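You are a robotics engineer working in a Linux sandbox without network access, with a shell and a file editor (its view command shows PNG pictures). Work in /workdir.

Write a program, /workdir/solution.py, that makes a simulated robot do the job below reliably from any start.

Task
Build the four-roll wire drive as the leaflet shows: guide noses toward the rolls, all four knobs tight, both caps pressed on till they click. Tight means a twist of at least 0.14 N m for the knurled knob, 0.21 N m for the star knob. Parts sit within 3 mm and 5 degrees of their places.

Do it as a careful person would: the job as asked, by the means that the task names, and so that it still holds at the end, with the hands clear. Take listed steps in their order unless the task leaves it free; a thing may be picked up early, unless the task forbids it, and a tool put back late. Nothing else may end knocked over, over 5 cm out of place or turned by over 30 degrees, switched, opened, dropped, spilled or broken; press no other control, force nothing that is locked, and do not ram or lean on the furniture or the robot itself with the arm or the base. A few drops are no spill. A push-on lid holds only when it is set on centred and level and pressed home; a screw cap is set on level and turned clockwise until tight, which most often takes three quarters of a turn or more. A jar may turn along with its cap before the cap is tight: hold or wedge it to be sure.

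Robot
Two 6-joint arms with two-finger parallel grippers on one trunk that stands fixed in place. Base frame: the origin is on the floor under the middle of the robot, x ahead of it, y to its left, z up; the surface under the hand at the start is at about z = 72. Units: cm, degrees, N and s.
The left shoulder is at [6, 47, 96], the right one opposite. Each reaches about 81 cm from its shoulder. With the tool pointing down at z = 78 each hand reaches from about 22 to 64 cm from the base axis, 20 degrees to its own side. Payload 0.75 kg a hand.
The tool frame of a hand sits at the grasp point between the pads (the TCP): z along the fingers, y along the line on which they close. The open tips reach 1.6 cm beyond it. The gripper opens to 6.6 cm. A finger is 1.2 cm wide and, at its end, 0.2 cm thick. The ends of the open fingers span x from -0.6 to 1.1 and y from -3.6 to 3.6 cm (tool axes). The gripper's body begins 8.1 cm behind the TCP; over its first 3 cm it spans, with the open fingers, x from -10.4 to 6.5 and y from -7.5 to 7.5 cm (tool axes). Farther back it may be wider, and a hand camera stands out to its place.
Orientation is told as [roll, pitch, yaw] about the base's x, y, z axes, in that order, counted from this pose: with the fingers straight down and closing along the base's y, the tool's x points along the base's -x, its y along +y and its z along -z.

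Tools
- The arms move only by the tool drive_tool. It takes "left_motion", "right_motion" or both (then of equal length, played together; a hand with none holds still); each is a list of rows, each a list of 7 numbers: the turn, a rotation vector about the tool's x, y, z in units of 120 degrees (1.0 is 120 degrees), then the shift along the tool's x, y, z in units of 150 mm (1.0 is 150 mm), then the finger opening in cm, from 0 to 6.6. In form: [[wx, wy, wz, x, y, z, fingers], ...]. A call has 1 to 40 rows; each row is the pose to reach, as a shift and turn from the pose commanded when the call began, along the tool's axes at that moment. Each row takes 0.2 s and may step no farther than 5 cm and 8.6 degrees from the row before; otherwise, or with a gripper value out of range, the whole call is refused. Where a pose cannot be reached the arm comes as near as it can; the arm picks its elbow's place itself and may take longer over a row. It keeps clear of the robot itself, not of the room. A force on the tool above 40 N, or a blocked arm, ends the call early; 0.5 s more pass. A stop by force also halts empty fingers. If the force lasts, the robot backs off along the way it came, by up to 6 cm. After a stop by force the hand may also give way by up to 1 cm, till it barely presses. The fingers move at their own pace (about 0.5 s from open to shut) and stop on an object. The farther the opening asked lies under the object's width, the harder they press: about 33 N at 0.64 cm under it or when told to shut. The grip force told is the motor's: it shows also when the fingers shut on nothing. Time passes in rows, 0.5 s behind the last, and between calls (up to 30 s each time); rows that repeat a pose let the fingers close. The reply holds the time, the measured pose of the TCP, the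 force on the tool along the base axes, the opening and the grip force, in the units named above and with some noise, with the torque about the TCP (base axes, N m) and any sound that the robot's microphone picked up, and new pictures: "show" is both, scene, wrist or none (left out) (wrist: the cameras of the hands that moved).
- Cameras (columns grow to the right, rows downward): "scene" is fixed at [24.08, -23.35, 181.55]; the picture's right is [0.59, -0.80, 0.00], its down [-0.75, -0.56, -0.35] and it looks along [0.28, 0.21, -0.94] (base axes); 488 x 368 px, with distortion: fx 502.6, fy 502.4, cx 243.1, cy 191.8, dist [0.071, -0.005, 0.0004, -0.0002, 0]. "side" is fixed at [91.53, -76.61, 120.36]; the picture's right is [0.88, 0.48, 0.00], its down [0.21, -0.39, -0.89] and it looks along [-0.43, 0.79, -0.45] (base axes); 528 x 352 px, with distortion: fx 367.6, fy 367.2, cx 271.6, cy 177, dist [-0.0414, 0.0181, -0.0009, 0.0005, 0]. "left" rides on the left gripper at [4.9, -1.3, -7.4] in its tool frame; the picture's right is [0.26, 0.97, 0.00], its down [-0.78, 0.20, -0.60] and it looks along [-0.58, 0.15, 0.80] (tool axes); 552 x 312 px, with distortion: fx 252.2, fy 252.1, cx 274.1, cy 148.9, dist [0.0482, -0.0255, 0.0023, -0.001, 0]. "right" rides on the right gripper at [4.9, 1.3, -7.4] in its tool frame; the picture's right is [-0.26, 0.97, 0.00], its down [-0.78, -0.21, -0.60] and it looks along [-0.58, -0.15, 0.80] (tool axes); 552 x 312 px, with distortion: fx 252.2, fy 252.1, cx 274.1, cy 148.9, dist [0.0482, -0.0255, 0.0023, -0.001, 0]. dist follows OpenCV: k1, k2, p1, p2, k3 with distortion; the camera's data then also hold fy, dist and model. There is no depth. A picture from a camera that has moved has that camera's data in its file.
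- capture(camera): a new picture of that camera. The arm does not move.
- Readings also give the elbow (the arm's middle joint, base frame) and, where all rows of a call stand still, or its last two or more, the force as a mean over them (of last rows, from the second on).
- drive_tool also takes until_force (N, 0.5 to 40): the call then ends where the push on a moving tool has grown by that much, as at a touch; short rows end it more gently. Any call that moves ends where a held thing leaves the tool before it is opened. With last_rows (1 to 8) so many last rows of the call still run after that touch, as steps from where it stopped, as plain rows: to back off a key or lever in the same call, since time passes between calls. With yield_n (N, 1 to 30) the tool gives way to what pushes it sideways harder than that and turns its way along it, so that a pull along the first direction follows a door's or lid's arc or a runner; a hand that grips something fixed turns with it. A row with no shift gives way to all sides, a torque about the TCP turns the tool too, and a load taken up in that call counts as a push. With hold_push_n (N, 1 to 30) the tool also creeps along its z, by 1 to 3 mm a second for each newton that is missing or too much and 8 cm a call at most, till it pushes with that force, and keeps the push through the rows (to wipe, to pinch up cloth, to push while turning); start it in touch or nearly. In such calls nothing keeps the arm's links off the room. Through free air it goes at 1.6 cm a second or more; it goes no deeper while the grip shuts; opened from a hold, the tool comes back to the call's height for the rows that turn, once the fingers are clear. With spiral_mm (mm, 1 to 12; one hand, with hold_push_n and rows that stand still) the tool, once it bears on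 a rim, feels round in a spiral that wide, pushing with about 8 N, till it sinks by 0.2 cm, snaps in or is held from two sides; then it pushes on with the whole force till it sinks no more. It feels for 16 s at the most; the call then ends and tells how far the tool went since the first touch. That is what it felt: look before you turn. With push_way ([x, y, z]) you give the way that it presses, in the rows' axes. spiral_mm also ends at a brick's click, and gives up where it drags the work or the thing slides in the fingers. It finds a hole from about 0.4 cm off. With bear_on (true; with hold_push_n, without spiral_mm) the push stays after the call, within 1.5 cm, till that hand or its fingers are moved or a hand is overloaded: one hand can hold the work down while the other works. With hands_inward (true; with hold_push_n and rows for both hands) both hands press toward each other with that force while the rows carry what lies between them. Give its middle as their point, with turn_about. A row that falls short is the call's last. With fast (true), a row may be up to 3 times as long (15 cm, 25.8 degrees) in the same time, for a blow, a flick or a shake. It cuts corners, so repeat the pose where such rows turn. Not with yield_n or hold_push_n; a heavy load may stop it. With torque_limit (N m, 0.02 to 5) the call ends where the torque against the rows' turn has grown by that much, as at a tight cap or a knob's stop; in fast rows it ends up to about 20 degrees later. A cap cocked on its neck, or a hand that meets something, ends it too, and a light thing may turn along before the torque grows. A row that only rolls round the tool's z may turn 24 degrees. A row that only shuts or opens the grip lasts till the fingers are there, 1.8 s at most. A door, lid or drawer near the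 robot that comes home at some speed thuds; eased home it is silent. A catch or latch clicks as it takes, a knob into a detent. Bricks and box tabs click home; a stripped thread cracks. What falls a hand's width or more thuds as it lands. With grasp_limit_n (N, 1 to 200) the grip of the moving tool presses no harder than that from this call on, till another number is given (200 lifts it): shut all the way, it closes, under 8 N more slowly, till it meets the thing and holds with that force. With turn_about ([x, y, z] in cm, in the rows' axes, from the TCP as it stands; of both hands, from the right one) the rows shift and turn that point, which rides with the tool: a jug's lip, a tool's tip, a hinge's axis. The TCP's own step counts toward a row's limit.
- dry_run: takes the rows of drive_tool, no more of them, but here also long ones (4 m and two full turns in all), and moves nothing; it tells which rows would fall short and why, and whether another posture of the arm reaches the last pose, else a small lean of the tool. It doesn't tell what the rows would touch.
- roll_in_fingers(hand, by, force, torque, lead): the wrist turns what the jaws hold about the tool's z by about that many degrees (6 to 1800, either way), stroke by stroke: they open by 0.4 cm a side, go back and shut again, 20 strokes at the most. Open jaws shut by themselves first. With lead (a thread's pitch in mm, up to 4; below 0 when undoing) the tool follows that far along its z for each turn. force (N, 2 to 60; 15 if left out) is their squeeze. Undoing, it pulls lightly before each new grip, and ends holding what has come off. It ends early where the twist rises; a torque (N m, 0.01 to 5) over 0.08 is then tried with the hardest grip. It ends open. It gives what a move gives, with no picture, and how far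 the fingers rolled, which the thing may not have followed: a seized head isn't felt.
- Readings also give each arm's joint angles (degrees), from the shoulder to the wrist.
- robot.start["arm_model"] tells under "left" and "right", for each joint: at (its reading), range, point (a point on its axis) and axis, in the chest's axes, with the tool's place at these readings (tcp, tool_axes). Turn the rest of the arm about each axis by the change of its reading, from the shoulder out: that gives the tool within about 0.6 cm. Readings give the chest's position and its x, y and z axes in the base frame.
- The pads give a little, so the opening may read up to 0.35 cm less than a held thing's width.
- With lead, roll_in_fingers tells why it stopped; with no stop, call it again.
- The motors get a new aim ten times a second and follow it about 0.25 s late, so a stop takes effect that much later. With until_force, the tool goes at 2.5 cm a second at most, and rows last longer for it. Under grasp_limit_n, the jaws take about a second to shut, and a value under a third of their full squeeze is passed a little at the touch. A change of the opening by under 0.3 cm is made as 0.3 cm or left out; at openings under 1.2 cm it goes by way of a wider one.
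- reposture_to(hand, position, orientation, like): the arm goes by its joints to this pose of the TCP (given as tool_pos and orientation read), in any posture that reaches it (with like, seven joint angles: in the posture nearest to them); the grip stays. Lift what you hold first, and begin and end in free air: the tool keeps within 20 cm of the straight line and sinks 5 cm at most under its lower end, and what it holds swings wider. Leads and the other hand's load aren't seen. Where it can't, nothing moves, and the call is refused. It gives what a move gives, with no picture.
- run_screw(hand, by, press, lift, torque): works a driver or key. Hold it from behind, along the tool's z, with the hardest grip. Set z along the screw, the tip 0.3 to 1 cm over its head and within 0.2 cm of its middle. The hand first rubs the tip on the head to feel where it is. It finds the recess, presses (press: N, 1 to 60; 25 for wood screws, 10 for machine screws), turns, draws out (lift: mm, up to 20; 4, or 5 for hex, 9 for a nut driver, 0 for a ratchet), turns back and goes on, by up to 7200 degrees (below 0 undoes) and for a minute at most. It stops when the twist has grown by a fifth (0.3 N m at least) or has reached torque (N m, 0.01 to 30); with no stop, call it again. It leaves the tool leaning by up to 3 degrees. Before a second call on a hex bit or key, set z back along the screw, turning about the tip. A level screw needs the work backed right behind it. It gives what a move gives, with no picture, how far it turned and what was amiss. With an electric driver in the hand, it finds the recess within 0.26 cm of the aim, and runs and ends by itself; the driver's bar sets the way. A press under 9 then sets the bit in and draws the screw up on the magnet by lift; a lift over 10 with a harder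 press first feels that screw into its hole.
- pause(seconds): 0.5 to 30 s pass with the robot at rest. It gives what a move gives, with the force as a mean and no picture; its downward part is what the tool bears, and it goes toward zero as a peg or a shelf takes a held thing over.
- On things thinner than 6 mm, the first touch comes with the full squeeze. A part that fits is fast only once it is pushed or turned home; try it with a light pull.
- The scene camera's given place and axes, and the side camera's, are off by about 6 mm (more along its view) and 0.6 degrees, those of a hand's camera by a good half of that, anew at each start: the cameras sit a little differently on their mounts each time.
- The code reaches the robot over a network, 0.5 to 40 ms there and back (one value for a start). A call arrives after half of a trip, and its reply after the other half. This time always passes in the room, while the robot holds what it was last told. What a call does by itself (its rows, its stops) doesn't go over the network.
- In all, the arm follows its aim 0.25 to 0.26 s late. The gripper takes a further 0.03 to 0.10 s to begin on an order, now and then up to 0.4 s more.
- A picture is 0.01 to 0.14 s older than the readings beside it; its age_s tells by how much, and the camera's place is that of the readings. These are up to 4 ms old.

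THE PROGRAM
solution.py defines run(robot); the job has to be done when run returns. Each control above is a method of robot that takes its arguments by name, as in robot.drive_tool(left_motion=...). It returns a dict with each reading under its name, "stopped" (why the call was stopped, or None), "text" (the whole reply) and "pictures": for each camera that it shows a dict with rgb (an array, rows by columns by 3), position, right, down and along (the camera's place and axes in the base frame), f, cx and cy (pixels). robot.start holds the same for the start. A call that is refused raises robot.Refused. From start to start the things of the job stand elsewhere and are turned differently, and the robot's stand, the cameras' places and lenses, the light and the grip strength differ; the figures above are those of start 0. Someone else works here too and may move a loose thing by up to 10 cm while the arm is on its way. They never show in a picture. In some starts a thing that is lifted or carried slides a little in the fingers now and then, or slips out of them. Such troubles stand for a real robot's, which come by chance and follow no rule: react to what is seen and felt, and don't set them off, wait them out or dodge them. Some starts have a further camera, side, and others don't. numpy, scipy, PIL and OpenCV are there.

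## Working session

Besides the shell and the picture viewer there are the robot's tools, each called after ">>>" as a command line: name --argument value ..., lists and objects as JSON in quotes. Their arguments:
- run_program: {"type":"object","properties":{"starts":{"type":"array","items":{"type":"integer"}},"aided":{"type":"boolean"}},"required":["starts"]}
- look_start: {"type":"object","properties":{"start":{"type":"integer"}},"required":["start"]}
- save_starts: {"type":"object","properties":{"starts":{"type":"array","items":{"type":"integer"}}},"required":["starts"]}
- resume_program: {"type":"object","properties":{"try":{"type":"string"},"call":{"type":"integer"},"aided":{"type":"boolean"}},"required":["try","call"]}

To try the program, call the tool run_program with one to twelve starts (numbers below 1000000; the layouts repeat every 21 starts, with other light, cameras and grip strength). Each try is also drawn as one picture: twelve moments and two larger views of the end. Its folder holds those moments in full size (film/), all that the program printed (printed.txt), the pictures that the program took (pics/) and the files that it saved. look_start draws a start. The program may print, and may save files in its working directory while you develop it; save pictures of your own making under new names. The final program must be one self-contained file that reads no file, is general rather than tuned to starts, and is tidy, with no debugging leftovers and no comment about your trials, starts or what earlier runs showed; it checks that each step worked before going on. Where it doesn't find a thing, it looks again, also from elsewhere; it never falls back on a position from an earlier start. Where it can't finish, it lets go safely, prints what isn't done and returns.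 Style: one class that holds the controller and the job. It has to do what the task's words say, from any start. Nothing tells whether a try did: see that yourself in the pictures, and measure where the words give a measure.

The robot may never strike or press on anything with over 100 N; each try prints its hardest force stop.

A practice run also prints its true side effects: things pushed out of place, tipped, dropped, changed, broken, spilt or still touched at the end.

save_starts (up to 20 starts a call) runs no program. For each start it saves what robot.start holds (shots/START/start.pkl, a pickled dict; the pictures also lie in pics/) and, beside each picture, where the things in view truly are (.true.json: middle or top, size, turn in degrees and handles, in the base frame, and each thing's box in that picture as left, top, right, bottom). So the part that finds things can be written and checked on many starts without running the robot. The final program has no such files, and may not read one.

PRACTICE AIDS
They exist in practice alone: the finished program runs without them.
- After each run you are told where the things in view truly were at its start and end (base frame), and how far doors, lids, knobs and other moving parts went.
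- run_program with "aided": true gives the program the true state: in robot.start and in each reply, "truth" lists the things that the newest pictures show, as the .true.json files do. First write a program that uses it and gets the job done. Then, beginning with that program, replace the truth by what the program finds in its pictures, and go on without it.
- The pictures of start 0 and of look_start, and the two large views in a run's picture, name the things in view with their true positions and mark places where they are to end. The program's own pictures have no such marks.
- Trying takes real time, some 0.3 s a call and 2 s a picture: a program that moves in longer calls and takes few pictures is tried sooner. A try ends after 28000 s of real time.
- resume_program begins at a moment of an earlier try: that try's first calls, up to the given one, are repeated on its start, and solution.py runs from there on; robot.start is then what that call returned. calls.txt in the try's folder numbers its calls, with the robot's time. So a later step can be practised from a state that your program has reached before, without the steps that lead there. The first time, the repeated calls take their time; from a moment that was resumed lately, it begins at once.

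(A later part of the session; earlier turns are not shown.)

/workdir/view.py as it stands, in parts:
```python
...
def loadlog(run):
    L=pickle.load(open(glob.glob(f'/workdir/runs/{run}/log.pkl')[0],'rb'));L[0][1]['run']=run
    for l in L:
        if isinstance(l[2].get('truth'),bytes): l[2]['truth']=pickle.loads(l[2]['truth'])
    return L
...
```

```bash
cd /workdir; ls runs; grep -v -E 'hover|survey|plate |stroke ' runs/020*/say.txt | cut -c1-230 | sed -n 1,175p
```

```text
003_start12
004_start0
005_start0
005_start12
006_start12
007_start1
008_start1
009_start1
010_start1
011_start1
012_start1
013_start1
014_start1
015_start19
015_start2
015_start3
016_start2
017_start2
018_start4
019_start14
019_start18
019_start19
019_start27
019_start3
019_start30
019_start33
020_start5
[9 30s] fingers 0.9857142857142858 [ 0.02 -0.20  0.10 -0.23  0.10 -0.00]
[16 60s] fingers 0.9857142857142858 [ 0.05 -0.05  0.05  0.21 -0.29  0.24]
[16 60s] leaflet (np.float64(0.25313496335464364), 71, -1.5) [70.84 -6.00]
[41 157s] first 0.8 48 0.29 [ 0.13 -0.03 -0.08  0.29  0.10  1.39]
[41 157s] plan inlet left  0.91 0.95
[42 160s] second 0.8 88 [-0.00  0.11  0.17  0.51 -0.04  0.65]
[44 164s] down miss [0.10 0.01 0.07]
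[45 165s] width 1.09 32.9 [ 0.18 -0.03  0.05]
[45 165s] seat merit 0.98
[48 176s] hold 0.67 71 [ 0.01 -0.08 -0.07  0.10 -0.17  0.48] [ 1.19 -0.05  2.71]
[48 176s] wide 0.76 67 [ 0.02 -0.03  0.03  2.86  0.05  0.22]
[53 184s]   h 0.11 [-0.01  0.11  0.38 -0.11  0.04  0.12] [-2.8, 2.5, 1.5]
[54 185s]   h -0.12 [-0.02  0.10  0.16 -0.20  0.22  0.22] [-5.8, 3.8, 3.8]
[55 187s]   h -0.30 [ 0.07  0.03  0.14 -0.40  0.32  0.15] [-8.9, 6.6, 8.4]
[57 187s] hold 0.62 69 [ 0.04  0.02  0.13  2.27 -0.38 -0.02] [ 1.16 -0.04  2.51]
[57 187s] wide 0.68 69 [ 0.00  0.06  0.27 -3.50  0.07 -0.07]
[57 187s] seated? [-0.01  0.12  0.36 -3.96  0.45  0.01] [('inlet w', [54.0, 2.9, 78.9], -90.0, 3)]
[61 189s] hold 0.54 71 [ 0.08 -0.17 -0.27  0.95 -0.68 -0.41] [ 1.13 -0.01  2.73]
[61 189s] wide 0.65 76 [  0.06  -0.30  -0.13 -12.69  -0.37  -0.07]
[61 189s] seat merit -1.68
[62 195s] SETBACK inlet it did not go onto its place
[62 195s] seat merit 1.00
[64 202s]   h 0.77 [-0.09  0.18  0.57  0.33  0.09  0.02] [-1.0, 0.8, 1.9]
[65 203s]   h 0.07 [-0.08  0.22  0.15  0.33  0.08  0.13] [-0.9, 3.0, 2.3]
[66 204s]   h -0.35 [-0.09  0.13  0.13  0.13  0.10  0.14] [-3.3, 7.4, 9.1]
[69 209s] first 0.8 48 0.28 [-0.01  0.66  0.08 -0.24 -0.01  1.13]
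[69 209s] plan inlet left  0.67 0.67
[70 212s] second 0.64 90 [ 0.01 -0.07 -0.01  0.68 -0.43 -0.97]
[72 216s] down miss [ 0.11  0.17 -0.02]
[73 217s] width 1.09 32.7 [ 0.02  0.16 -0.01]
[73 217s] seat merit 0.70
[76 227s] hold 0.77 71 [ 0.01 -0.22 -0.18  1.78 -0.14 -0.10] [ 0.85 -0.05  2.89]
[81 236s]   h -0.03 [ 0.02  0.05  0.42 -0.06  0.04  0.14] [1.6, -1.9, 0.8]
[82 253s]   spiral [ 0.09 -0.02  0.06 -0.50  0.42 -1.06] ['the left tool went since the first touch: [0.04, -0.04, 0.0]']
[83 254s]   h -0.30 [ 0.13 -0.07  0.03 -0.99  0.63 -0.75] [-8.4, 5.9, 17.2]
[85 254s] hold 0.56 67 [-0.03 -0.15 -0.08 -4.28  0.80  0.33] [ 0.79 -0.18  3.02]
[85 254s] wide 0.67 65 [  0.13  -0.57   0.40 -12.35   0.22   0.22]
[85 254s] seated? [  0.11  -0.59   0.41 -13.17   0.85  -0.60] [('inlet w', [54.1, 2.8, 78.8], -90.0, 2)]
[88 258s] hold 0.42 71 [ 0.01  0.10 -0.05 -4.68 -0.22 -0.13] [ 0.32 -0.01  2.80]
[88 258s] wide 0.76 72 [-0.04  1.01 -0.19 16.35  0.50  0.74]
[93 268s]   h -0.30 [0.07 0.41 0.08 0.63 0.19 0.16] [-3.2, 2.3, 8.2]
[95 268s] hold 0.61 70 [ 0.02 -0.18 -0.04 -4.54 -0.57 -0.52] [ 1.12 -0.15  2.87]
[95 268s] wide 0.7 62 [  0.05  -0.78  -0.29 -17.19  -0.52  -0.47]
[95 268s] seated? [  0.01  -0.37  -0.30 -16.42  -0.29  -0.36] [('inlet w', [54.0, 2.9, 78.9], -90.0, 4)]
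[98 272s] hold 0.63 74 [ 0.06  0.32  0.20  4.33 -0.23 -0.10] [ 0.99 -0.05  3.13]
[98 272s] wide 0.73 77 [ 0.06  0.56  0.52 14.57  0.21  0.41]
[103 283s]   h -0.30 [0.02 0.35 0.02 0.32 0.38 0.10] [-6.6, 4.5, 7.6]
[105 283s] hold 0.65 71 [-0.01 -0.27 -0.01 -4.99  0.18 -0.10] [ 0.93 -0.13  2.91]
[105 283s] wide 0.65 66 [ 0.05 -0.17  0.25  4.52 -0.56 -0.21]
[105 283s] seated? [-0.08  0.09 -0.02 -4.36  0.57 -0.03] [('inlet w', [54.0, 2.9, 78.8], -90.0, 2)]
[109 287s] confirm 0.36 86 [0.23 0.02 0.39 0.14 0.15 5.01] [('inlet w', [54.2, 2.8, 78.9], -90.0, 14)]
[109 287s] DONE inlet 286.8
[111 299s] first 0.79 40 0.64 [ 0.15 -0.10 -0.09  0.18  0.11 -0.15]
[111 299s] plan middle left relay 1.00 1.09
[112 301s] second 0.79 80 [-0.01 -0.02 -0.01 -0.01  0.16 -0.34]
[116 308s] down miss [-0.02  0.20  0.02]
[117 310s] width 1.09 33.2 [-0.02  0.17 -0.01]
[117 310s] seat merit 0.99
[119 317s]   h -0.30 [ 0.20  0.52 -0.23  0.71  0.02  0.45] [-0.6, 1.3, 2.0]
[120 318s]   h -0.73 [ 0.31  0.33 -0.29  0.29 -0.25  0.52] [-2.8, 3.2, 10.2]
[124 334s] first 0.9 40 0.69 [ 0.10 -0.21  0.22  0.12 -0.07 -1.39]
[124 334s] plan middle right  1.00 1.00
[125 336s] second 0.88 80 [-0.02 -0.05  0.09  0.17 -0.24  1.27]
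[128 341s] down miss [0.01 0.06 0.03]
[129 342s] width 1.09 33.1 [ 0.05  0.14 -0.03]
[129 342s] seat merit 0.98
[132 354s] hold 0.68 59 [-0.01  0.21 -0.28 -2.05 -0.36 -0.00] [1.35 0.05 2.71]
[132 354s] wide 0.68 59 [-0.01  0.21 -0.28 -2.05 -0.36 -0.00]
[134 357s]   h 0.02 [-0.03  0.01  0.46  0.09 -0.09  0.31] [-0.5, -1.8, 2.9]
[135 357s] STOPPED stopped in row 2 (right hand): it sank and bears again, or is held from two sides; the commanded pose is now the measured one []
[135 365s]   spiral [-0.00 -0.03  0.03 -0.30  0.03 -0.04] ['the right tool went since the first touch: [0.01, -0.02, -0.39]', 'stopped in row 2 (right hand): it sank and bears again, or is held from two sides; the commanded pose i
[136 367s]   h -0.30 [ 0.01 -0.02  0.03  0.10 -0.01  0.05] [-2.0, -3.5, 9.4]
[138 367s] hold 0.56 60 [0.04 0.11 0.11 2.97 0.06 0.39] [1.25 0.07 2.65]
[138 367s] wide 0.63 58 [-0.03  0.36  0.28  9.66  0.34 -0.08]
[138 367s] seated? [-0.03  0.35  0.31  9.71  0.41 -0.02] [('middle ', [54.0, -4.5, 78.8], -90.0, 2)]
[141 370s] hold 0.68 60 [ 0.12 -0.30 -0.23 -9.68 -0.20  0.41] [1.35 0.08 2.71]
[141 370s] wide 0.72 59 [  0.13  -0.31  -0.24 -10.08  -0.37   0.39]
[145 378s]   h 0.38 [ 0.02  0.05  0.59  0.18 -0.41  0.09] [2.1, 0.4, 1.5]
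[146 379s]   h 0.09 [-0.04  0.08  0.48  0.18 -0.41  0.19] [-1.9, -3.8, 5.6]
[147 379s] STOPPED stopped in row 2 (right hand): it sank and bears again, or is held from two sides; the commanded pose is now the measured one []
[147 389s]   spiral [-0.00 -0.02  0.07  1.30 -0.18  0.18] ['the right tool went since the first touch: [-0.01, -0.14, -0.43]', 'stopped in row 2 (right hand): it sank and bears again, or is held from two sides; the commanded pose 
[148 390s]   h -0.30 [-0.01 -0.03  0.08  1.38 -0.36  0.26] [-7.6, -6.0, 4.9]
[150 390s] hold 0.56 61 [ 0.07  0.04  0.02  0.43 -0.18  0.12] [1.34 0.08 2.68]
[150 390s] wide 0.65 60 [ 0.05 -0.12  0.38  6.26 -0.22 -0.31]
[150 390s] seated? [ 0.02 -0.14  0.45  7.60 -0.52  0.08] [('middle ', [54.0, -4.5, 78.8], -90.0, 3)]
[154 392s] hold 0.64 59 [ 0.08  0.18 -0.42 -6.22  0.01  0.22] [1.33 0.08 2.72]
[154 392s] wide 0.64 59 [ 0.08  0.17 -0.42 -6.27  0.01  0.22]
[157 398s]   h 0.33 [-0.00 -0.04  0.52 -0.01 -0.02 -0.17] [0.9, 0.3, 1.8]
[158 399s]   h 0.02 [-0.04  0.04  0.45  0.20  0.05 -0.12] [-5.6, -5.5, 7.8]
[159 399s] STOPPED stopped in row 2 (right hand): it sank and bears again, or is held from two sides; the commanded pose is now the measured one []
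[159 410s]   spiral [-0.04  0.01  0.04  0.35  0.54  0.60] ['the right tool went since the first touch: [0.03, -0.03, -0.4]', 'stopped in row 2 (right hand): it sank and bears again, or is held from two sides; the commanded pose is
[160 412s]   h -0.30 [-0.01  0.03  0.03  0.93  0.31  0.58] [-3.5, -4.4, 9.7]
[162 412s] hold 0.65 58 [ 0.00  0.08  0.11  2.72 -0.02 -0.01] [1.23 0.14 2.61]
[162 412s] wide 0.68 58 [ 0.07  0.06  0.14  2.96  0.32 -0.12]
[162 412s] seated? [-0.01  0.12  0.14  3.62  0.40  0.65] [('middle ', [54.0, -4.5, 78.8], -90.0, 2)]
[166 416s] confirm 0.45 94 [ 0.05  0.00  0.36 -0.01 -0.09 -0.48] [('middle ', [54.0, -4.5, 78.8], -90.0, 0)]
[166 416s] DONE middle 415.6
[168 431s] first 0.79 55 0.44 [ 0.31 -0.21 -0.22  0.05  0.38  0.22]
[168 431s] plan outlet left relay 0.88 0.88
[169 434s] second 0.79 110 [-0.09 -0.01  0.28  0.12 -0.32 -0.51]
[172 439s] down miss [-0.15  0.13 -0.29]
[173 440s] width 3.38 33.0 [-0.05  0.14 -0.29]
[173 440s] seat merit 1.00
[175 448s]   h 0.47 [-0.07  0.31  0.47  0.24 -0.03  0.31] [0.6, 0.0, 0.3]
[176 449s]   h -0.03 [-0.13  0.22 -0.16  0.04  0.08  0.07] [-0.7, 0.0, 1.4]
[177 451s]   h -0.66 [ 0.00  0.17 -0.20 -0.09 -0.22 -0.05] [-1.8, 3.4, 8.8]
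[181 466s] first 0.88 47 0.59 [ 0.18  0.23 -0.22  0.05 -0.01 -0.44]
[181 466s] plan outlet right  1.06 1.06
[182 468s] second 0.8 91 [ 0.01 -0.09  0.22  0.23  0.71  0.61]
[184 471s] down miss [-0.09 -0.01  0.00]
[185 472s] width 1.09 32.9 [-0.14 -0.04 -0.12]
[185 472s] seat merit 0.99
[188 485s] hold 0.7 74 [-0.01 -0.12  0.05 -1.79 -0.26  0.12] [0.85 0.02 2.43]
[193 494s]   h 0.51 [ 0.05  0.08  0.55 -0.00 -0.16 -0.05] [-1.0, -0.7, 2.3]
[194 495s]   h 0.05 [ 0.07  0.09  0.54 -0.01 -0.25  0.02] [-3.0, -5.5, 8.4]
[195 495s] STOPPED stopped in row 2 (right hand): it sank and bears again, or is held from two sides; the commanded pose is now the measured one []
[195 502s]   spiral [-0.03 -0.02  0.05  0.04  0.30  0.42] ['the right tool went since the first touch: [-0.05, -0.11, -0.49]', 'stopped in row 2 (right hand): it sank and bears again, or is held from two sides; the commanded pose 
[196 503s]   h -0.30 [-0.02 -0.03  0.05  0.25  0.38  0.45] [-5.1, -4.0, 7.1]
[198 503s] hold 0.65 72 [ 0.01 -0.01  0.00 -0.97 -0.01 -0.01] [0.88 0.05 2.40]
[198 503s] wide 0.7 60 [ 0.01  0.33 -0.40 13.59  0.52 -0.34]
[198 503s] seated? [ 0.02 -0.02  0.07 -0.86  0.33  0.41] [('outlet ', [54.0, -11.8, 78.8], -90.0, 1)]
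[202 508s] confirm 0.79 110 [ 0.06 -0.03  0.00 -0.42  0.28 -0.25] [('outlet ', [54.0, -11.8, 78.8], -90.0, 0)]
[202 508s] DONE outlet 507.6
[204 519s] first 0.92 70 0.82 [ 0.03 -0.07  0.37 -0.06  0.11  5.97]
[204 519s] plan pinion right  1.09 1.09
[205 521s] second 0.86 104 [ 0.06  0.04 -0.18  0.11 -0.01  1.36]
[207 524s] down miss [-0.06  0.06  0.11]
[208 526s] width 3.46 33.0 [-0.06  0.07  0.09]
[208 526s] seat merit 0.99
[211 537s] hold 0.89 65 [ 0.07  0.08 -0.19  0.68 -0.95  0.85] [ 0.52 -0.01  2.14]
[216 546s]   h 1.05 [ 0.00 -0.07  1.35 -0.06  0.07  0.03] [-2.6, -3.1, 2.3]
[217 547s]   h 0.85 [ 0.03 -0.06  0.71 -0.12 -0.01 -0.00] [-1.2, -2.9, 1.3]
[218 548s]   h 0.21 [ 0.01 -0.03  0.23 -0.17 -0.09 -0.12] [0.0, -0.8, 0.0]
[219 549s]   h -0.27 [-0.01 -0.00  0.07 -0.12 -0.01 -0.01] [-5.2, -6.5, 5.6]
[221 549s] hold 0.58 64 [ 0.00 -0.02 -0.05 -0.88  0.69 -0.67] [ 0.55 -0.00  2.16]
[221 549s] wide 0.69 50 [ -0.10  -0.23  -0.42 -14.28   9.41  -2.02]
[221 549s] seated? [ -0.12  -0.21  -0.36 -14.44   9.33  -2.09] [('motor p', [50.2, -4.5, 78.0], -150.0, 1), ('middle ', [54.0, -4.5, 78.8], -90.0, 0)]
[225 553s] confirm 0.67 104 [-0.00  0.02  0.00 -0.17 -0.21 -1.72] [('motor p', [50.2, -4.5, 78.0], -150.0, 0), ('middle ', [54.0, -4.5, 78.8], -90.0, 0)]
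[225 553s] DONE pinion 552.6
[227 563s] first 0.96 70 0.8 [0.08 0.08 0.29 0.24 0.17 0.03]
[227 563s] plan gear left  0.68 0.68
[228 566s] second 0.79 104 [-0.01 -0.13 -0.25 -0.06  0.09 -7.51]
[232 573s] down miss [-0.05  0.09 -0.07]
[233 574s] width 4.11 33.6 [ 0.06  0.05 -0.08]
[233 574s] seat merit 0.22
[236 584s] hold 0.91 72 [ 0.02  0.04 -0.01  0.39 -0.72 -1.19] [0.89 0.03 1.76]
[241 592s]   h 3.40 [ 0.08  0.01  3.07  0.20  0.08 -0.00] [-2.3, 1.4, 0.3]
[242 593s]   h 2.57 [ 0.14 -0.01  2.60  0.04 -0.14 -0.01] [1.5, -1.3, 0.1]
[243 594s]   h 2.10 [0.07 0.03 2.20 0.06 0.03 0.08] [-3.5, 1.7, 0.6]
[244 596s]   h 1.70 [0.04 0.03 1.67 0.07 0.11 0.03] [-4.2, 2.1, 0.9]
[245 597s]   h 1.17 [0.03 0.04 1.05 0.19 0.26 0.12] [-4.6, 2.2, 1.4]
[246 598s]   h 0.55 [ 0.07 -0.03  0.70 -0.07  0.05  0.00] [0.4, -1.0, 1.0]
[247 599s]   h 0.20 [ 0.11  0.01  0.34 -0.10 -0.03 -0.13] [0.5, 0.5, 1.4]
[248 600s]   h -0.16 [ 0.08 -0.02  0.03 -0.20 -0.01 -0.03] [-3.6, 3.8, 4.5]
[250 600s] hold 0.68 58 [-0.02 -0.02  0.07 -0.51 -0.32  0.76] [0.87 0.01 1.78]
[250 600s] wide 0.71 58 [-0.02 -0.02  0.07 -0.38 -0.31  1.99]
[250 600s] seated? [ 0.03 -0.04  0.03 -0.88 -0.14  0.68] [('motor p', [50.2, -4.5, 78.0], -150.0, 0), ('inlet w', [54.2, 2.8, 78.9], -90.0, 14), ('middle ', [54.0, -4.5, 78.8], -90.0, 0), ('drive g', [52.0, -0.9, 78.0], -51.0, 1)]
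[254 604s] confirm 0.74 88 [ 0.06 -0.01  0.00  0.21 -0.77  3.24] [('motor p', [50.2, -4.5, 78.0], -150.0, 0), ('inlet w', [54.2, 2.8, 78.9], -90.0, 14), ('middle ', [54.0, -4.5, 78.8], -90.0, 0), ('drive g', [52.0, -0.9, 78.0], -5
[254 604s] DONE gear 603.6
[256 615s] first 0.97 70 0.64 [-0.09 -0.01  0.30  0.02  0.16 -0.26]
[256 615s] plan gear left relay 0.88 0.97
[257 617s] second 0.65 104 [  0.28  -0.28  -0.42  -0.27  -0.25 -20.44]
[261 624s] down miss [ 0.18 -0.03  0.06]
[262 625s] width 4.21 33.1 [ 0.31 -0.02  0.09]
[262 625s] seat merit 0.98
[265 636s]   h 0.87 [-0.13  0.24  0.90  0.36  0.03 -0.01] [-2.0, 2.0, 1.4]
[266 637s]   h 0.40 [-0.12  0.19  0.42  0.37  0.02 -0.10] [-1.7, 2.2, 1.8]
[267 638s]   h -0.08 [-0.16  0.16 -0.14  0.30  0.06 -0.04] [-3.1, 2.8, 1.7]
[268 640s]   h -0.64 [-0.09  0.32 -0.29  0.45 -0.16 -0.07] [-3.8, 4.2, 7.0]
[269 641s]   h -0.79 [-0.03  0.43 -0.30  0.48 -0.42  0.04] [-4.8, 6.8, 12.9]
[274 660s] first 0.97 70 0.88 [ 0.09  0.04  0.26  0.07  0.17 -0.02]
[274 660s] plan gear right  1.09 1.09
[275 662s] second 0.83 104 [-0.15  0.01 -0.24 -0.08  0.34  1.09]
[278 667s] down miss [0.09 0.20 0.35]
[279 668s] width 4.16 32.8 [0.09 0.23 0.32]
```

```bash
cd /workdir; grep -v -E 'hover|survey|plate |stroke |wide|first|second|down miss|width|seat merit' runs/020*/say.txt | cut -c1-170 | awk -F'[][ ]' '$2>300' | grep -E 'spiral|thread|strokes|DONE|confirm|base|push|HEARD|plan' | cut -c1-150 | head -110; grep 'stroke ' runs/020*/say.txt | cut -c1-200 | sed -n 14,24p
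```

```text
[320 748s] confirm 0.71 167 [ 0.02 -0.02 -0.04 -0.17 -0.27 13.79] [('drive r', [52.0, -0.9, 79.1], 2.0, 0)]
[320 748s] DONE drive 748.4
[323 762s] plan drive left  0.35 0.35
[345 801s] confirm 0.58 166 [-0.02  0.05  0.00  0.06 -0.07 -2.20] [('drive r', [52.0, -8.1, 79.1], 178.0, 0)]
[345 801s] DONE drive 801.2
[347 812s] plan knurl left  1.05 1.05
[364 844s] thread -20 20 rise 0.05
[368 848s] confirm 0.82 128 [-0.00 -0.00 -0.00  0.05  0.20 -0.02] [('knurled', [52.0, -0.9, 81.1], -175.0, 0)]
[368 848s] strokes right 36.0 45.33294769193066 54.0
[416 1132s] DONE knurl 1131.9
[418 1143s] plan knurl left  0.93 0.93
[432 1173s] thread -20 20 rise 0.02
[436 1176s] confirm 0.82 128 [-0.00 -0.01 -0.01  0.01  0.04 -1.33] [('knurled', [52.0, -8.1, 81.1], -111.0, 0)]
[436 1176s] strokes right 6.0 40.466338189839675 55.0
[483 1397s] DONE knurl 1396.6
[484 1401s] plan arm right  0.84 0.84
[504 1432s] confirm 0.74 156 [ 0.03  0.04  0.01  0.34  0.10 -0.68] [('inlet w', [54.2, 2.8, 78.9], -90.0, 14), ('middle ', [54.0, -4.5, 78.8], -90.0, 
[504 1432s] DONE arm 1431.5
[506 1441s] plan arm right  1.02 1.02
[528 1476s] confirm 0.82 164 [ 0.05 -0.06 -0.01  0.20 -0.07  0.46] [('middle ', [54.0, -4.5, 78.8], -90.0, 0), ('outlet ', [54.0, -11.8, 78.8], -90.0,
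[528 1476s] DONE arm 1475.7
[530 1486s] plan star right  0.66 0.66
[552 1536s] thread -16 12 rise 0.03
[556 1540s] confirm 0.87 215 [ 0.06 -0.07 -0.08 -0.18 -0.23 38.68] []
[556 1540s] strokes right 48.0 39.35043673865721 14.0
[652 2010s] DONE star 2009.8
[653 2015s] plan star right  0.97 0.97
[672 2052s] thread -20 20 rise 0.02
[676 2055s] confirm 0.9 196 [ 0.07 -0.09 -0.06 -0.31 -0.17 24.26] [('star kn', [62.8, -8.1, 80.2], -135.0, 0)]
[676 2055s] strokes right 42.0 34.678085184513506 38.0
[739 2367s] DONE star 2366.8
[740 2375s] plan press right  0.73 0.73
[748 2398s] base 0.92 87 [ 0.00  0.08  0.01 -0.00 -0.08 -0.47]
[763 2414s] confirm 0.73 112 [-0.06 -0.02  0.02  0.11  0.08 -0.81] [('drive r', [51.9, -0.9, 79.1], 44.0, 0), ('pressur', [56.1, -0.9, 79.1], 0.0, 0)]
[763 2414s] DONE press 2414.4
[765 2426s] plan press right  1.06 1.06
[774 2450s] base 0.83 81 [ 0.02 -0.05  0.00 -0.01 -0.09  0.73]
[790 2472s] confirm 0.89 121 [-0.01  0.05  0.00  0.10 -0.16 -0.52] [('pressur', [56.1, -8.1, 79.1], 172.0, 0), ('drive r', [52.0, -8.1, 79.1], -162.0,
[790 2472s] DONE press 2471.6
[792 2485s] plan cap right  1.00 1.00
[799 2505s] base 0.73 120 [-0.06 -0.04  0.00  0.02  0.05 -0.01]
[808 2517s] push 14 [-0.03 -0.08  0.17 -4.56 -2.30  0.22] []
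[809 2518s] push 20 [-0.06  0.02  0.11 -4.19 -2.16  0.10] []
[810 2519s] push 26 [-0.13  0.19 -0.04 -3.75 -1.90  0.02] []
[811 2520s] push 30 [-0.21  0.35 -0.14 -3.22 -1.61 -0.05] []
[815 2523s] base 0.77 62 [0.01 0.01 0.01 0.08 0.01 0.00]
[821 2540s] plan cap right  1.00 1.00
[830 2561s] base 0.82 51 [ 0.00 -0.01 -0.05 -0.17  0.07 -0.01]
[840 2579s] push 14 [-0.02 -0.03  0.13  0.31  0.70  0.53] []
[841 2580s] push 20 [-0.10  0.02  0.07  0.59  0.98  0.53] []
[842 2580s] HEARD ['heard: snap']
[842 2581s] push 26 [-0.20  0.14 -0.15  1.04  1.53  0.57] ['heard: snap']
[846 2584s] confirm 0.91 57 [ 0.00 -0.06  0.04  0.03 -0.05 -0.52] [('knurled', [52.0, -0.9, 80.5], -138.0, 0), ('axle ca', [56.0, -0.8, 80.5], 172.0, 
[846 2584s] DONE cap 2583.6
[848 2594s] plan cap right  1.07 1.07
[857 2615s] base 0.59 98 [-0.01  0.04 -0.01  0.13 -0.11 -0.05]
[862 2620s] push 14 [-0.06 -0.06  0.15 -3.13  8.88 -0.35] []
[863 2620s] push 20 [-0.04 -0.06  0.13 -2.96  8.61 -0.30] []
[864 2622s] push 26 [-0.01 -0.05  0.08 -2.94  8.51 -0.30] []
[865 2622s] push 30 [ 0.06 -0.04 -0.06 -2.82  8.02 -0.29] []
[866 2622s] HEARD ['heard: snap']
[868 2625s] base 0.57 56 [ 0.00  0.01 -0.04  0.20  0.02  0.00]
[873 2629s] push 14 [-0.06 -0.06  0.06 -0.14  0.23 -0.27] []
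[874 2630s] push 20 [-0.06 -0.06  0.06 -0.14  0.24 -0.37] []
[875 2631s] push 26 [-0.05 -0.05  0.05 -0.14  0.24 -0.37] []
[876 2632s] push 30 [-0.02 -0.05  0.03 -0.12  0.14 -0.37] []
[880 2635s] base 0.64 58 [ 0.00 -0.01 -0.04  0.19 -0.01 -0.00]
[885 2639s] push 14 [-0.07 -0.05  0.06  0.38 -0.15 -0.13] []
[886 2640s] push 20 [-0.07 -0.05  0.06  0.38 -0.15 -0.13] []
[887 2641s] push 26 [-0.05 -0.05  0.05  0.40 -0.25 -0.13] []
[888 2642s] push 30 [-0.03 -0.05  0.04  0.42 -0.35 -0.13] []
[892 2644s] base 0.8 58 [-0.01  0.01 -0.00  0.03 -0.15 -0.01]
[900 2654s] push 14 [-0.07 -0.06  0.05 -0.11 -0.36 -0.13] []
[901 2655s] push 20 [-0.07 -0.06  0.04 -0.11 -0.36 -0.13] []
[902 2656s] push 26 [-0.03 -0.04  0.02  0.03 -0.54 -0.09] []
[903 2657s] push 30 [-0.02 -0.03  0.00  0.05 -0.63 -0.09] []
[907 2660s] base 0.76 58 [ 0.04  0.03 -0.01  0.06 -0.16 -0.00]
[912 2664s] push 14 [-0.09 -0.01  0.05  0.61 -0.32 -0.28] []
[913 2665s] push 20 [-0.09 -0.01  0.06  0.61 -0.32 -0.28] []
[914 2666s] push 26 [-0.08 -0.01  0.05  0.64 -0.42 -0.28] []
[915 2667s] push 30 [-0.07  0.00  0.01  0.66 -0.52 -0.29] []
[400 1046s] stroke False True turns 4.20 108 twist 0.09 [-6.7, -9.4, 2.0] 2.42 [('knurled', [52.0, -0.9, 80.6], 73.0, 0)] []
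[402 1060s] stroke False True turns 4.50 108 twist 0.06 [-5.7, -8.3, 2.3] 2.44 [('knurled', [52.0, -0.9, 80.6], -39.0, 0)] []
[404 1073s] stroke False True turns 4.80 108 twist 0.12 [-5.7, -7.1, 2.1] 2.39 [('knurled', [52.0, -0.9, 80.6], -148.0, 0)] []
[406 1087s] stroke False True turns 5.10 108 twist 0.09 [-5.4, -8.4, 0.3] 2.39 [('knurled', [52.0, -0.9, 80.5], 101.0, 0)] []
[408 1100s] stroke True True turns 5.41 108 twist 0.08 [-6.2, -9.0, 2.0] 2.44 [('knurled', [52.0, -0.9, 80.5], -11.0, 0)] []
[410 1114s] stroke True True turns 5.71 108 twist 0.19 [-5.9, -7.7, 2.4] 2.42 [('knurled', [52.0, -0.9, 80.5], -120.0, 0)] []
[412 1123s] stroke True False turns 5.76 20 twist -0.23 [0.0, 0.7, -3.1] 2.42 [('knurled', [52.0, -0.9, 80.5], -141.0, 0)] ['stopped in row 5 (right hand): the torque grew by the amount asked; the com
[414 1127s] stroke True False turns 5.77 3 twist -0.33 [-4.2, -1.2, -1.7] 2.42 [('knurled', [52.0, -0.9, 80.5], -138.0, 0)] ['stopped in row 3 (right hand): the torque grew by the amount asked; the co
[441 1198s] stroke False True turns 0.30 109 twist 0.06 [-7.3, -6.8, 0.8] 2.44 [('knurled', [52.0, -8.1, 81.0], 139.0, 0)] []
[443 1208s] stroke False True turns 0.61 110 twist 0.03 [0.1, 0.3, 3.2] 2.39 [('knurled', [52.0, -8.1, 81.0], 29.0, 0)] []
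[445 1218s] stroke False True turns 0.91 110 twist 0.08 [-7.0, -6.5, 0.2] 2.42 [('knurled', [52.0, -8.1, 81.0], -82.0, 0)] []
```

```bash
cd /workdir; cat > t60.py <<'E'
from dev import *
L=loadlog('020_start5')
print({k:v for k,v in L[842][2].items() if k not in('truth','text','pictures')})
print(L[842][2]['text'][:900])
import collections
print(collections.Counter(l for e in L for l in e[2].get('text','').split('\n') if 'heard' in l))
print(L[842][2]['truth'][0])
E
python t60.py; cat view.py | head -40; cat t50.py
```

```text
{'stopped': None, 'time': 2580.7, 'left_tool_pos': [51.69, 9.81, 83.54], 'left_orientation': [5.4, -41.0, -80.2], 'left_force': [0.4, 0.5, 0.4], 'left_mean force': [-0.34, -0.08, 0.04], 'left_torque': [-0.03, 0.04, 0.0], 'left_width': 6.58, 'left_finger_force': 0.1, 'left_joint angles': [30.6, 39.2, 0.0, 85.1, 51.9, 33.6, -86.4], 'left_elbow': [26.31, 34.99, 115.49], 'right_tool_pos': [56.04, -0.71, 81.72], 'right_orientation': [2.3, -30.2, 35.7], 'right_force': [-13.8, -13.0, 17.4], 'right_mean force': [-12.47, -11.29, 16.77], 'right_torque': [-0.29, 0.25, 0.03], 'right_width': 1.72, 'right_finger_force': 33.2, 'right_joint angles': [43.2, 59.9, 0.0, 43.4, -2.1, 46.5, 7.8], 'right_elbow': [27.08, -27.2, 105.91], "right joints allow a turn about the tool's z of": [160.0, -180.0], 'chest position': [-0.06, -0.02, 95.99], 'chest axes': [[1.0, 0.0, 0.0007], [0.0, 1.0, 0.0003], [-0.0007, -0.0003, 1.0]], 'heard': 'snap'}
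time: 2580.7
left_tool_pos: [51.69, 9.81, 83.54]
left_orientation: [5.4, -41.0, -80.2]
left_force: [0.4, 0.5, 0.4]
left_mean force: [-0.34, -0.08, 0.04]
left_torque: [-0.03, 0.04, 0.0]
left_width: 6.58
left_finger_force: 0.1
left_joint angles: [30.6, 39.2, 0.0, 85.1, 51.9, 33.6, -86.4]
left_elbow: [26.31, 34.99, 115.49]
right_tool_pos: [56.04, -0.71, 81.72]
right_orientation: [2.3, -30.2, 35.7]
right_force: [-13.8, -13.0, 17.4]
right_mean force: [-12.47, -11.29, 16.77]
right_torque: [-0.29, 0.25, 0.03]
right_width: 1.72
right_finger_force: 33.2
right_joint angles: [43.2, 59.9, 0.0, 43.4, -2.1, 46.5, 7.8]
right_elbow: [27.08, -27.2, 105.91]
right joints allow a turn about the tool's z of: [160.0, -180.0]
chest position: [-0.06, -0.02, 95.99]
chest axes: [[1.0, 0.0, 0.0007], [0.0, 1.0, 0.0003], [-0.0007, -0.0003, 1.0]]
heard: snap
Counter({'heard: snap': 2})
{'name': 'motor pinion', 'centre': [50.2, -4.5, 78.0], 'size': [3.5, 3.5, 1.0], 'yaw': -150.0, 'tilt': 0, 'foot_top_z': [77.5, 78.5]}
import sys,cv2,numpy as np,pickle,glob
def loadlog(run):
    L=pickle.load(open(glob.glob(f'/workdir/runs/{run}/log.pkl')[0],'rb'));L[0][1]['run']=run
    for l in L:
        if isinstance(l[2].get('truth'),bytes): l[2]['truth']=pickle.loads(l[2]['truth'])
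    return L
def tile(ims,out,cols=3,scale=None,labels=None,flip=True):
    L=[]; scale=scale or 3.45/cols
    for i,im in enumerate(ims):
        if flip and im.shape[1]==552: im=im[::-1,::-1]
        H,W=int(312*scale),int(552*scale)
        s=min(W/im.shape[1],H/im.shape[0]); im=cv2.resize(im[...,::-1],None,fx=s,fy=s,interpolation=cv2.INTER_CUBIC)
        c=np.zeros((H,W,3),np.uint8); c[:im.shape[0],:im.shape[1]]=im[:H,:W]
        if labels: cv2.putText(c,str(labels[i]),(5,20),0,.6,(0,255,255),2)
        L.append(c)
    while len(L)%cols: L.append(L[0]*0)
    cv2.imwrite(out,np.vstack([np.hstack(L[i:i+cols]) for i in range(0,len(L),cols)]))
from dev import *
import sys
for run in sys.argv[1:]:
  L=loadlog(run);W=restore(run)
  def last(i,key):
    while key not in L[i][2]: i-=1
    return i
  for i in range(2,len(L)):
    n=L[i][3]['note']
    if n.startswith('release') and not L[i-1][3]['note'].startswith('release'):
        nm='left' if 'left_motion' in L[i][1] else 'right';j=last(i-1,nm+'_tool_pos');P=[np.array(L[k][2][nm+'_tool_pos']) for k in (j,i,i+1)];a=getattr(W,nm)
        qs=[inverse(a,read_pose(L[k][2],nm)) for k in (j,i,i+1)];k=i-1
        while L[k][3]['note'][:6]=='insert' and 'hold_push_n' not in L[k][1]: k-=1
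        print(i,n[8:].ljust(6),nm[0],'push' if 'hold_push_n' in L[k][1] else '    ','open',P[1]-P[0],'rise',(P[2]-P[0])[:2],'F',L[j][2][nm+'_force'],'dq',(qs[1]-qs[0])/DEG)
```

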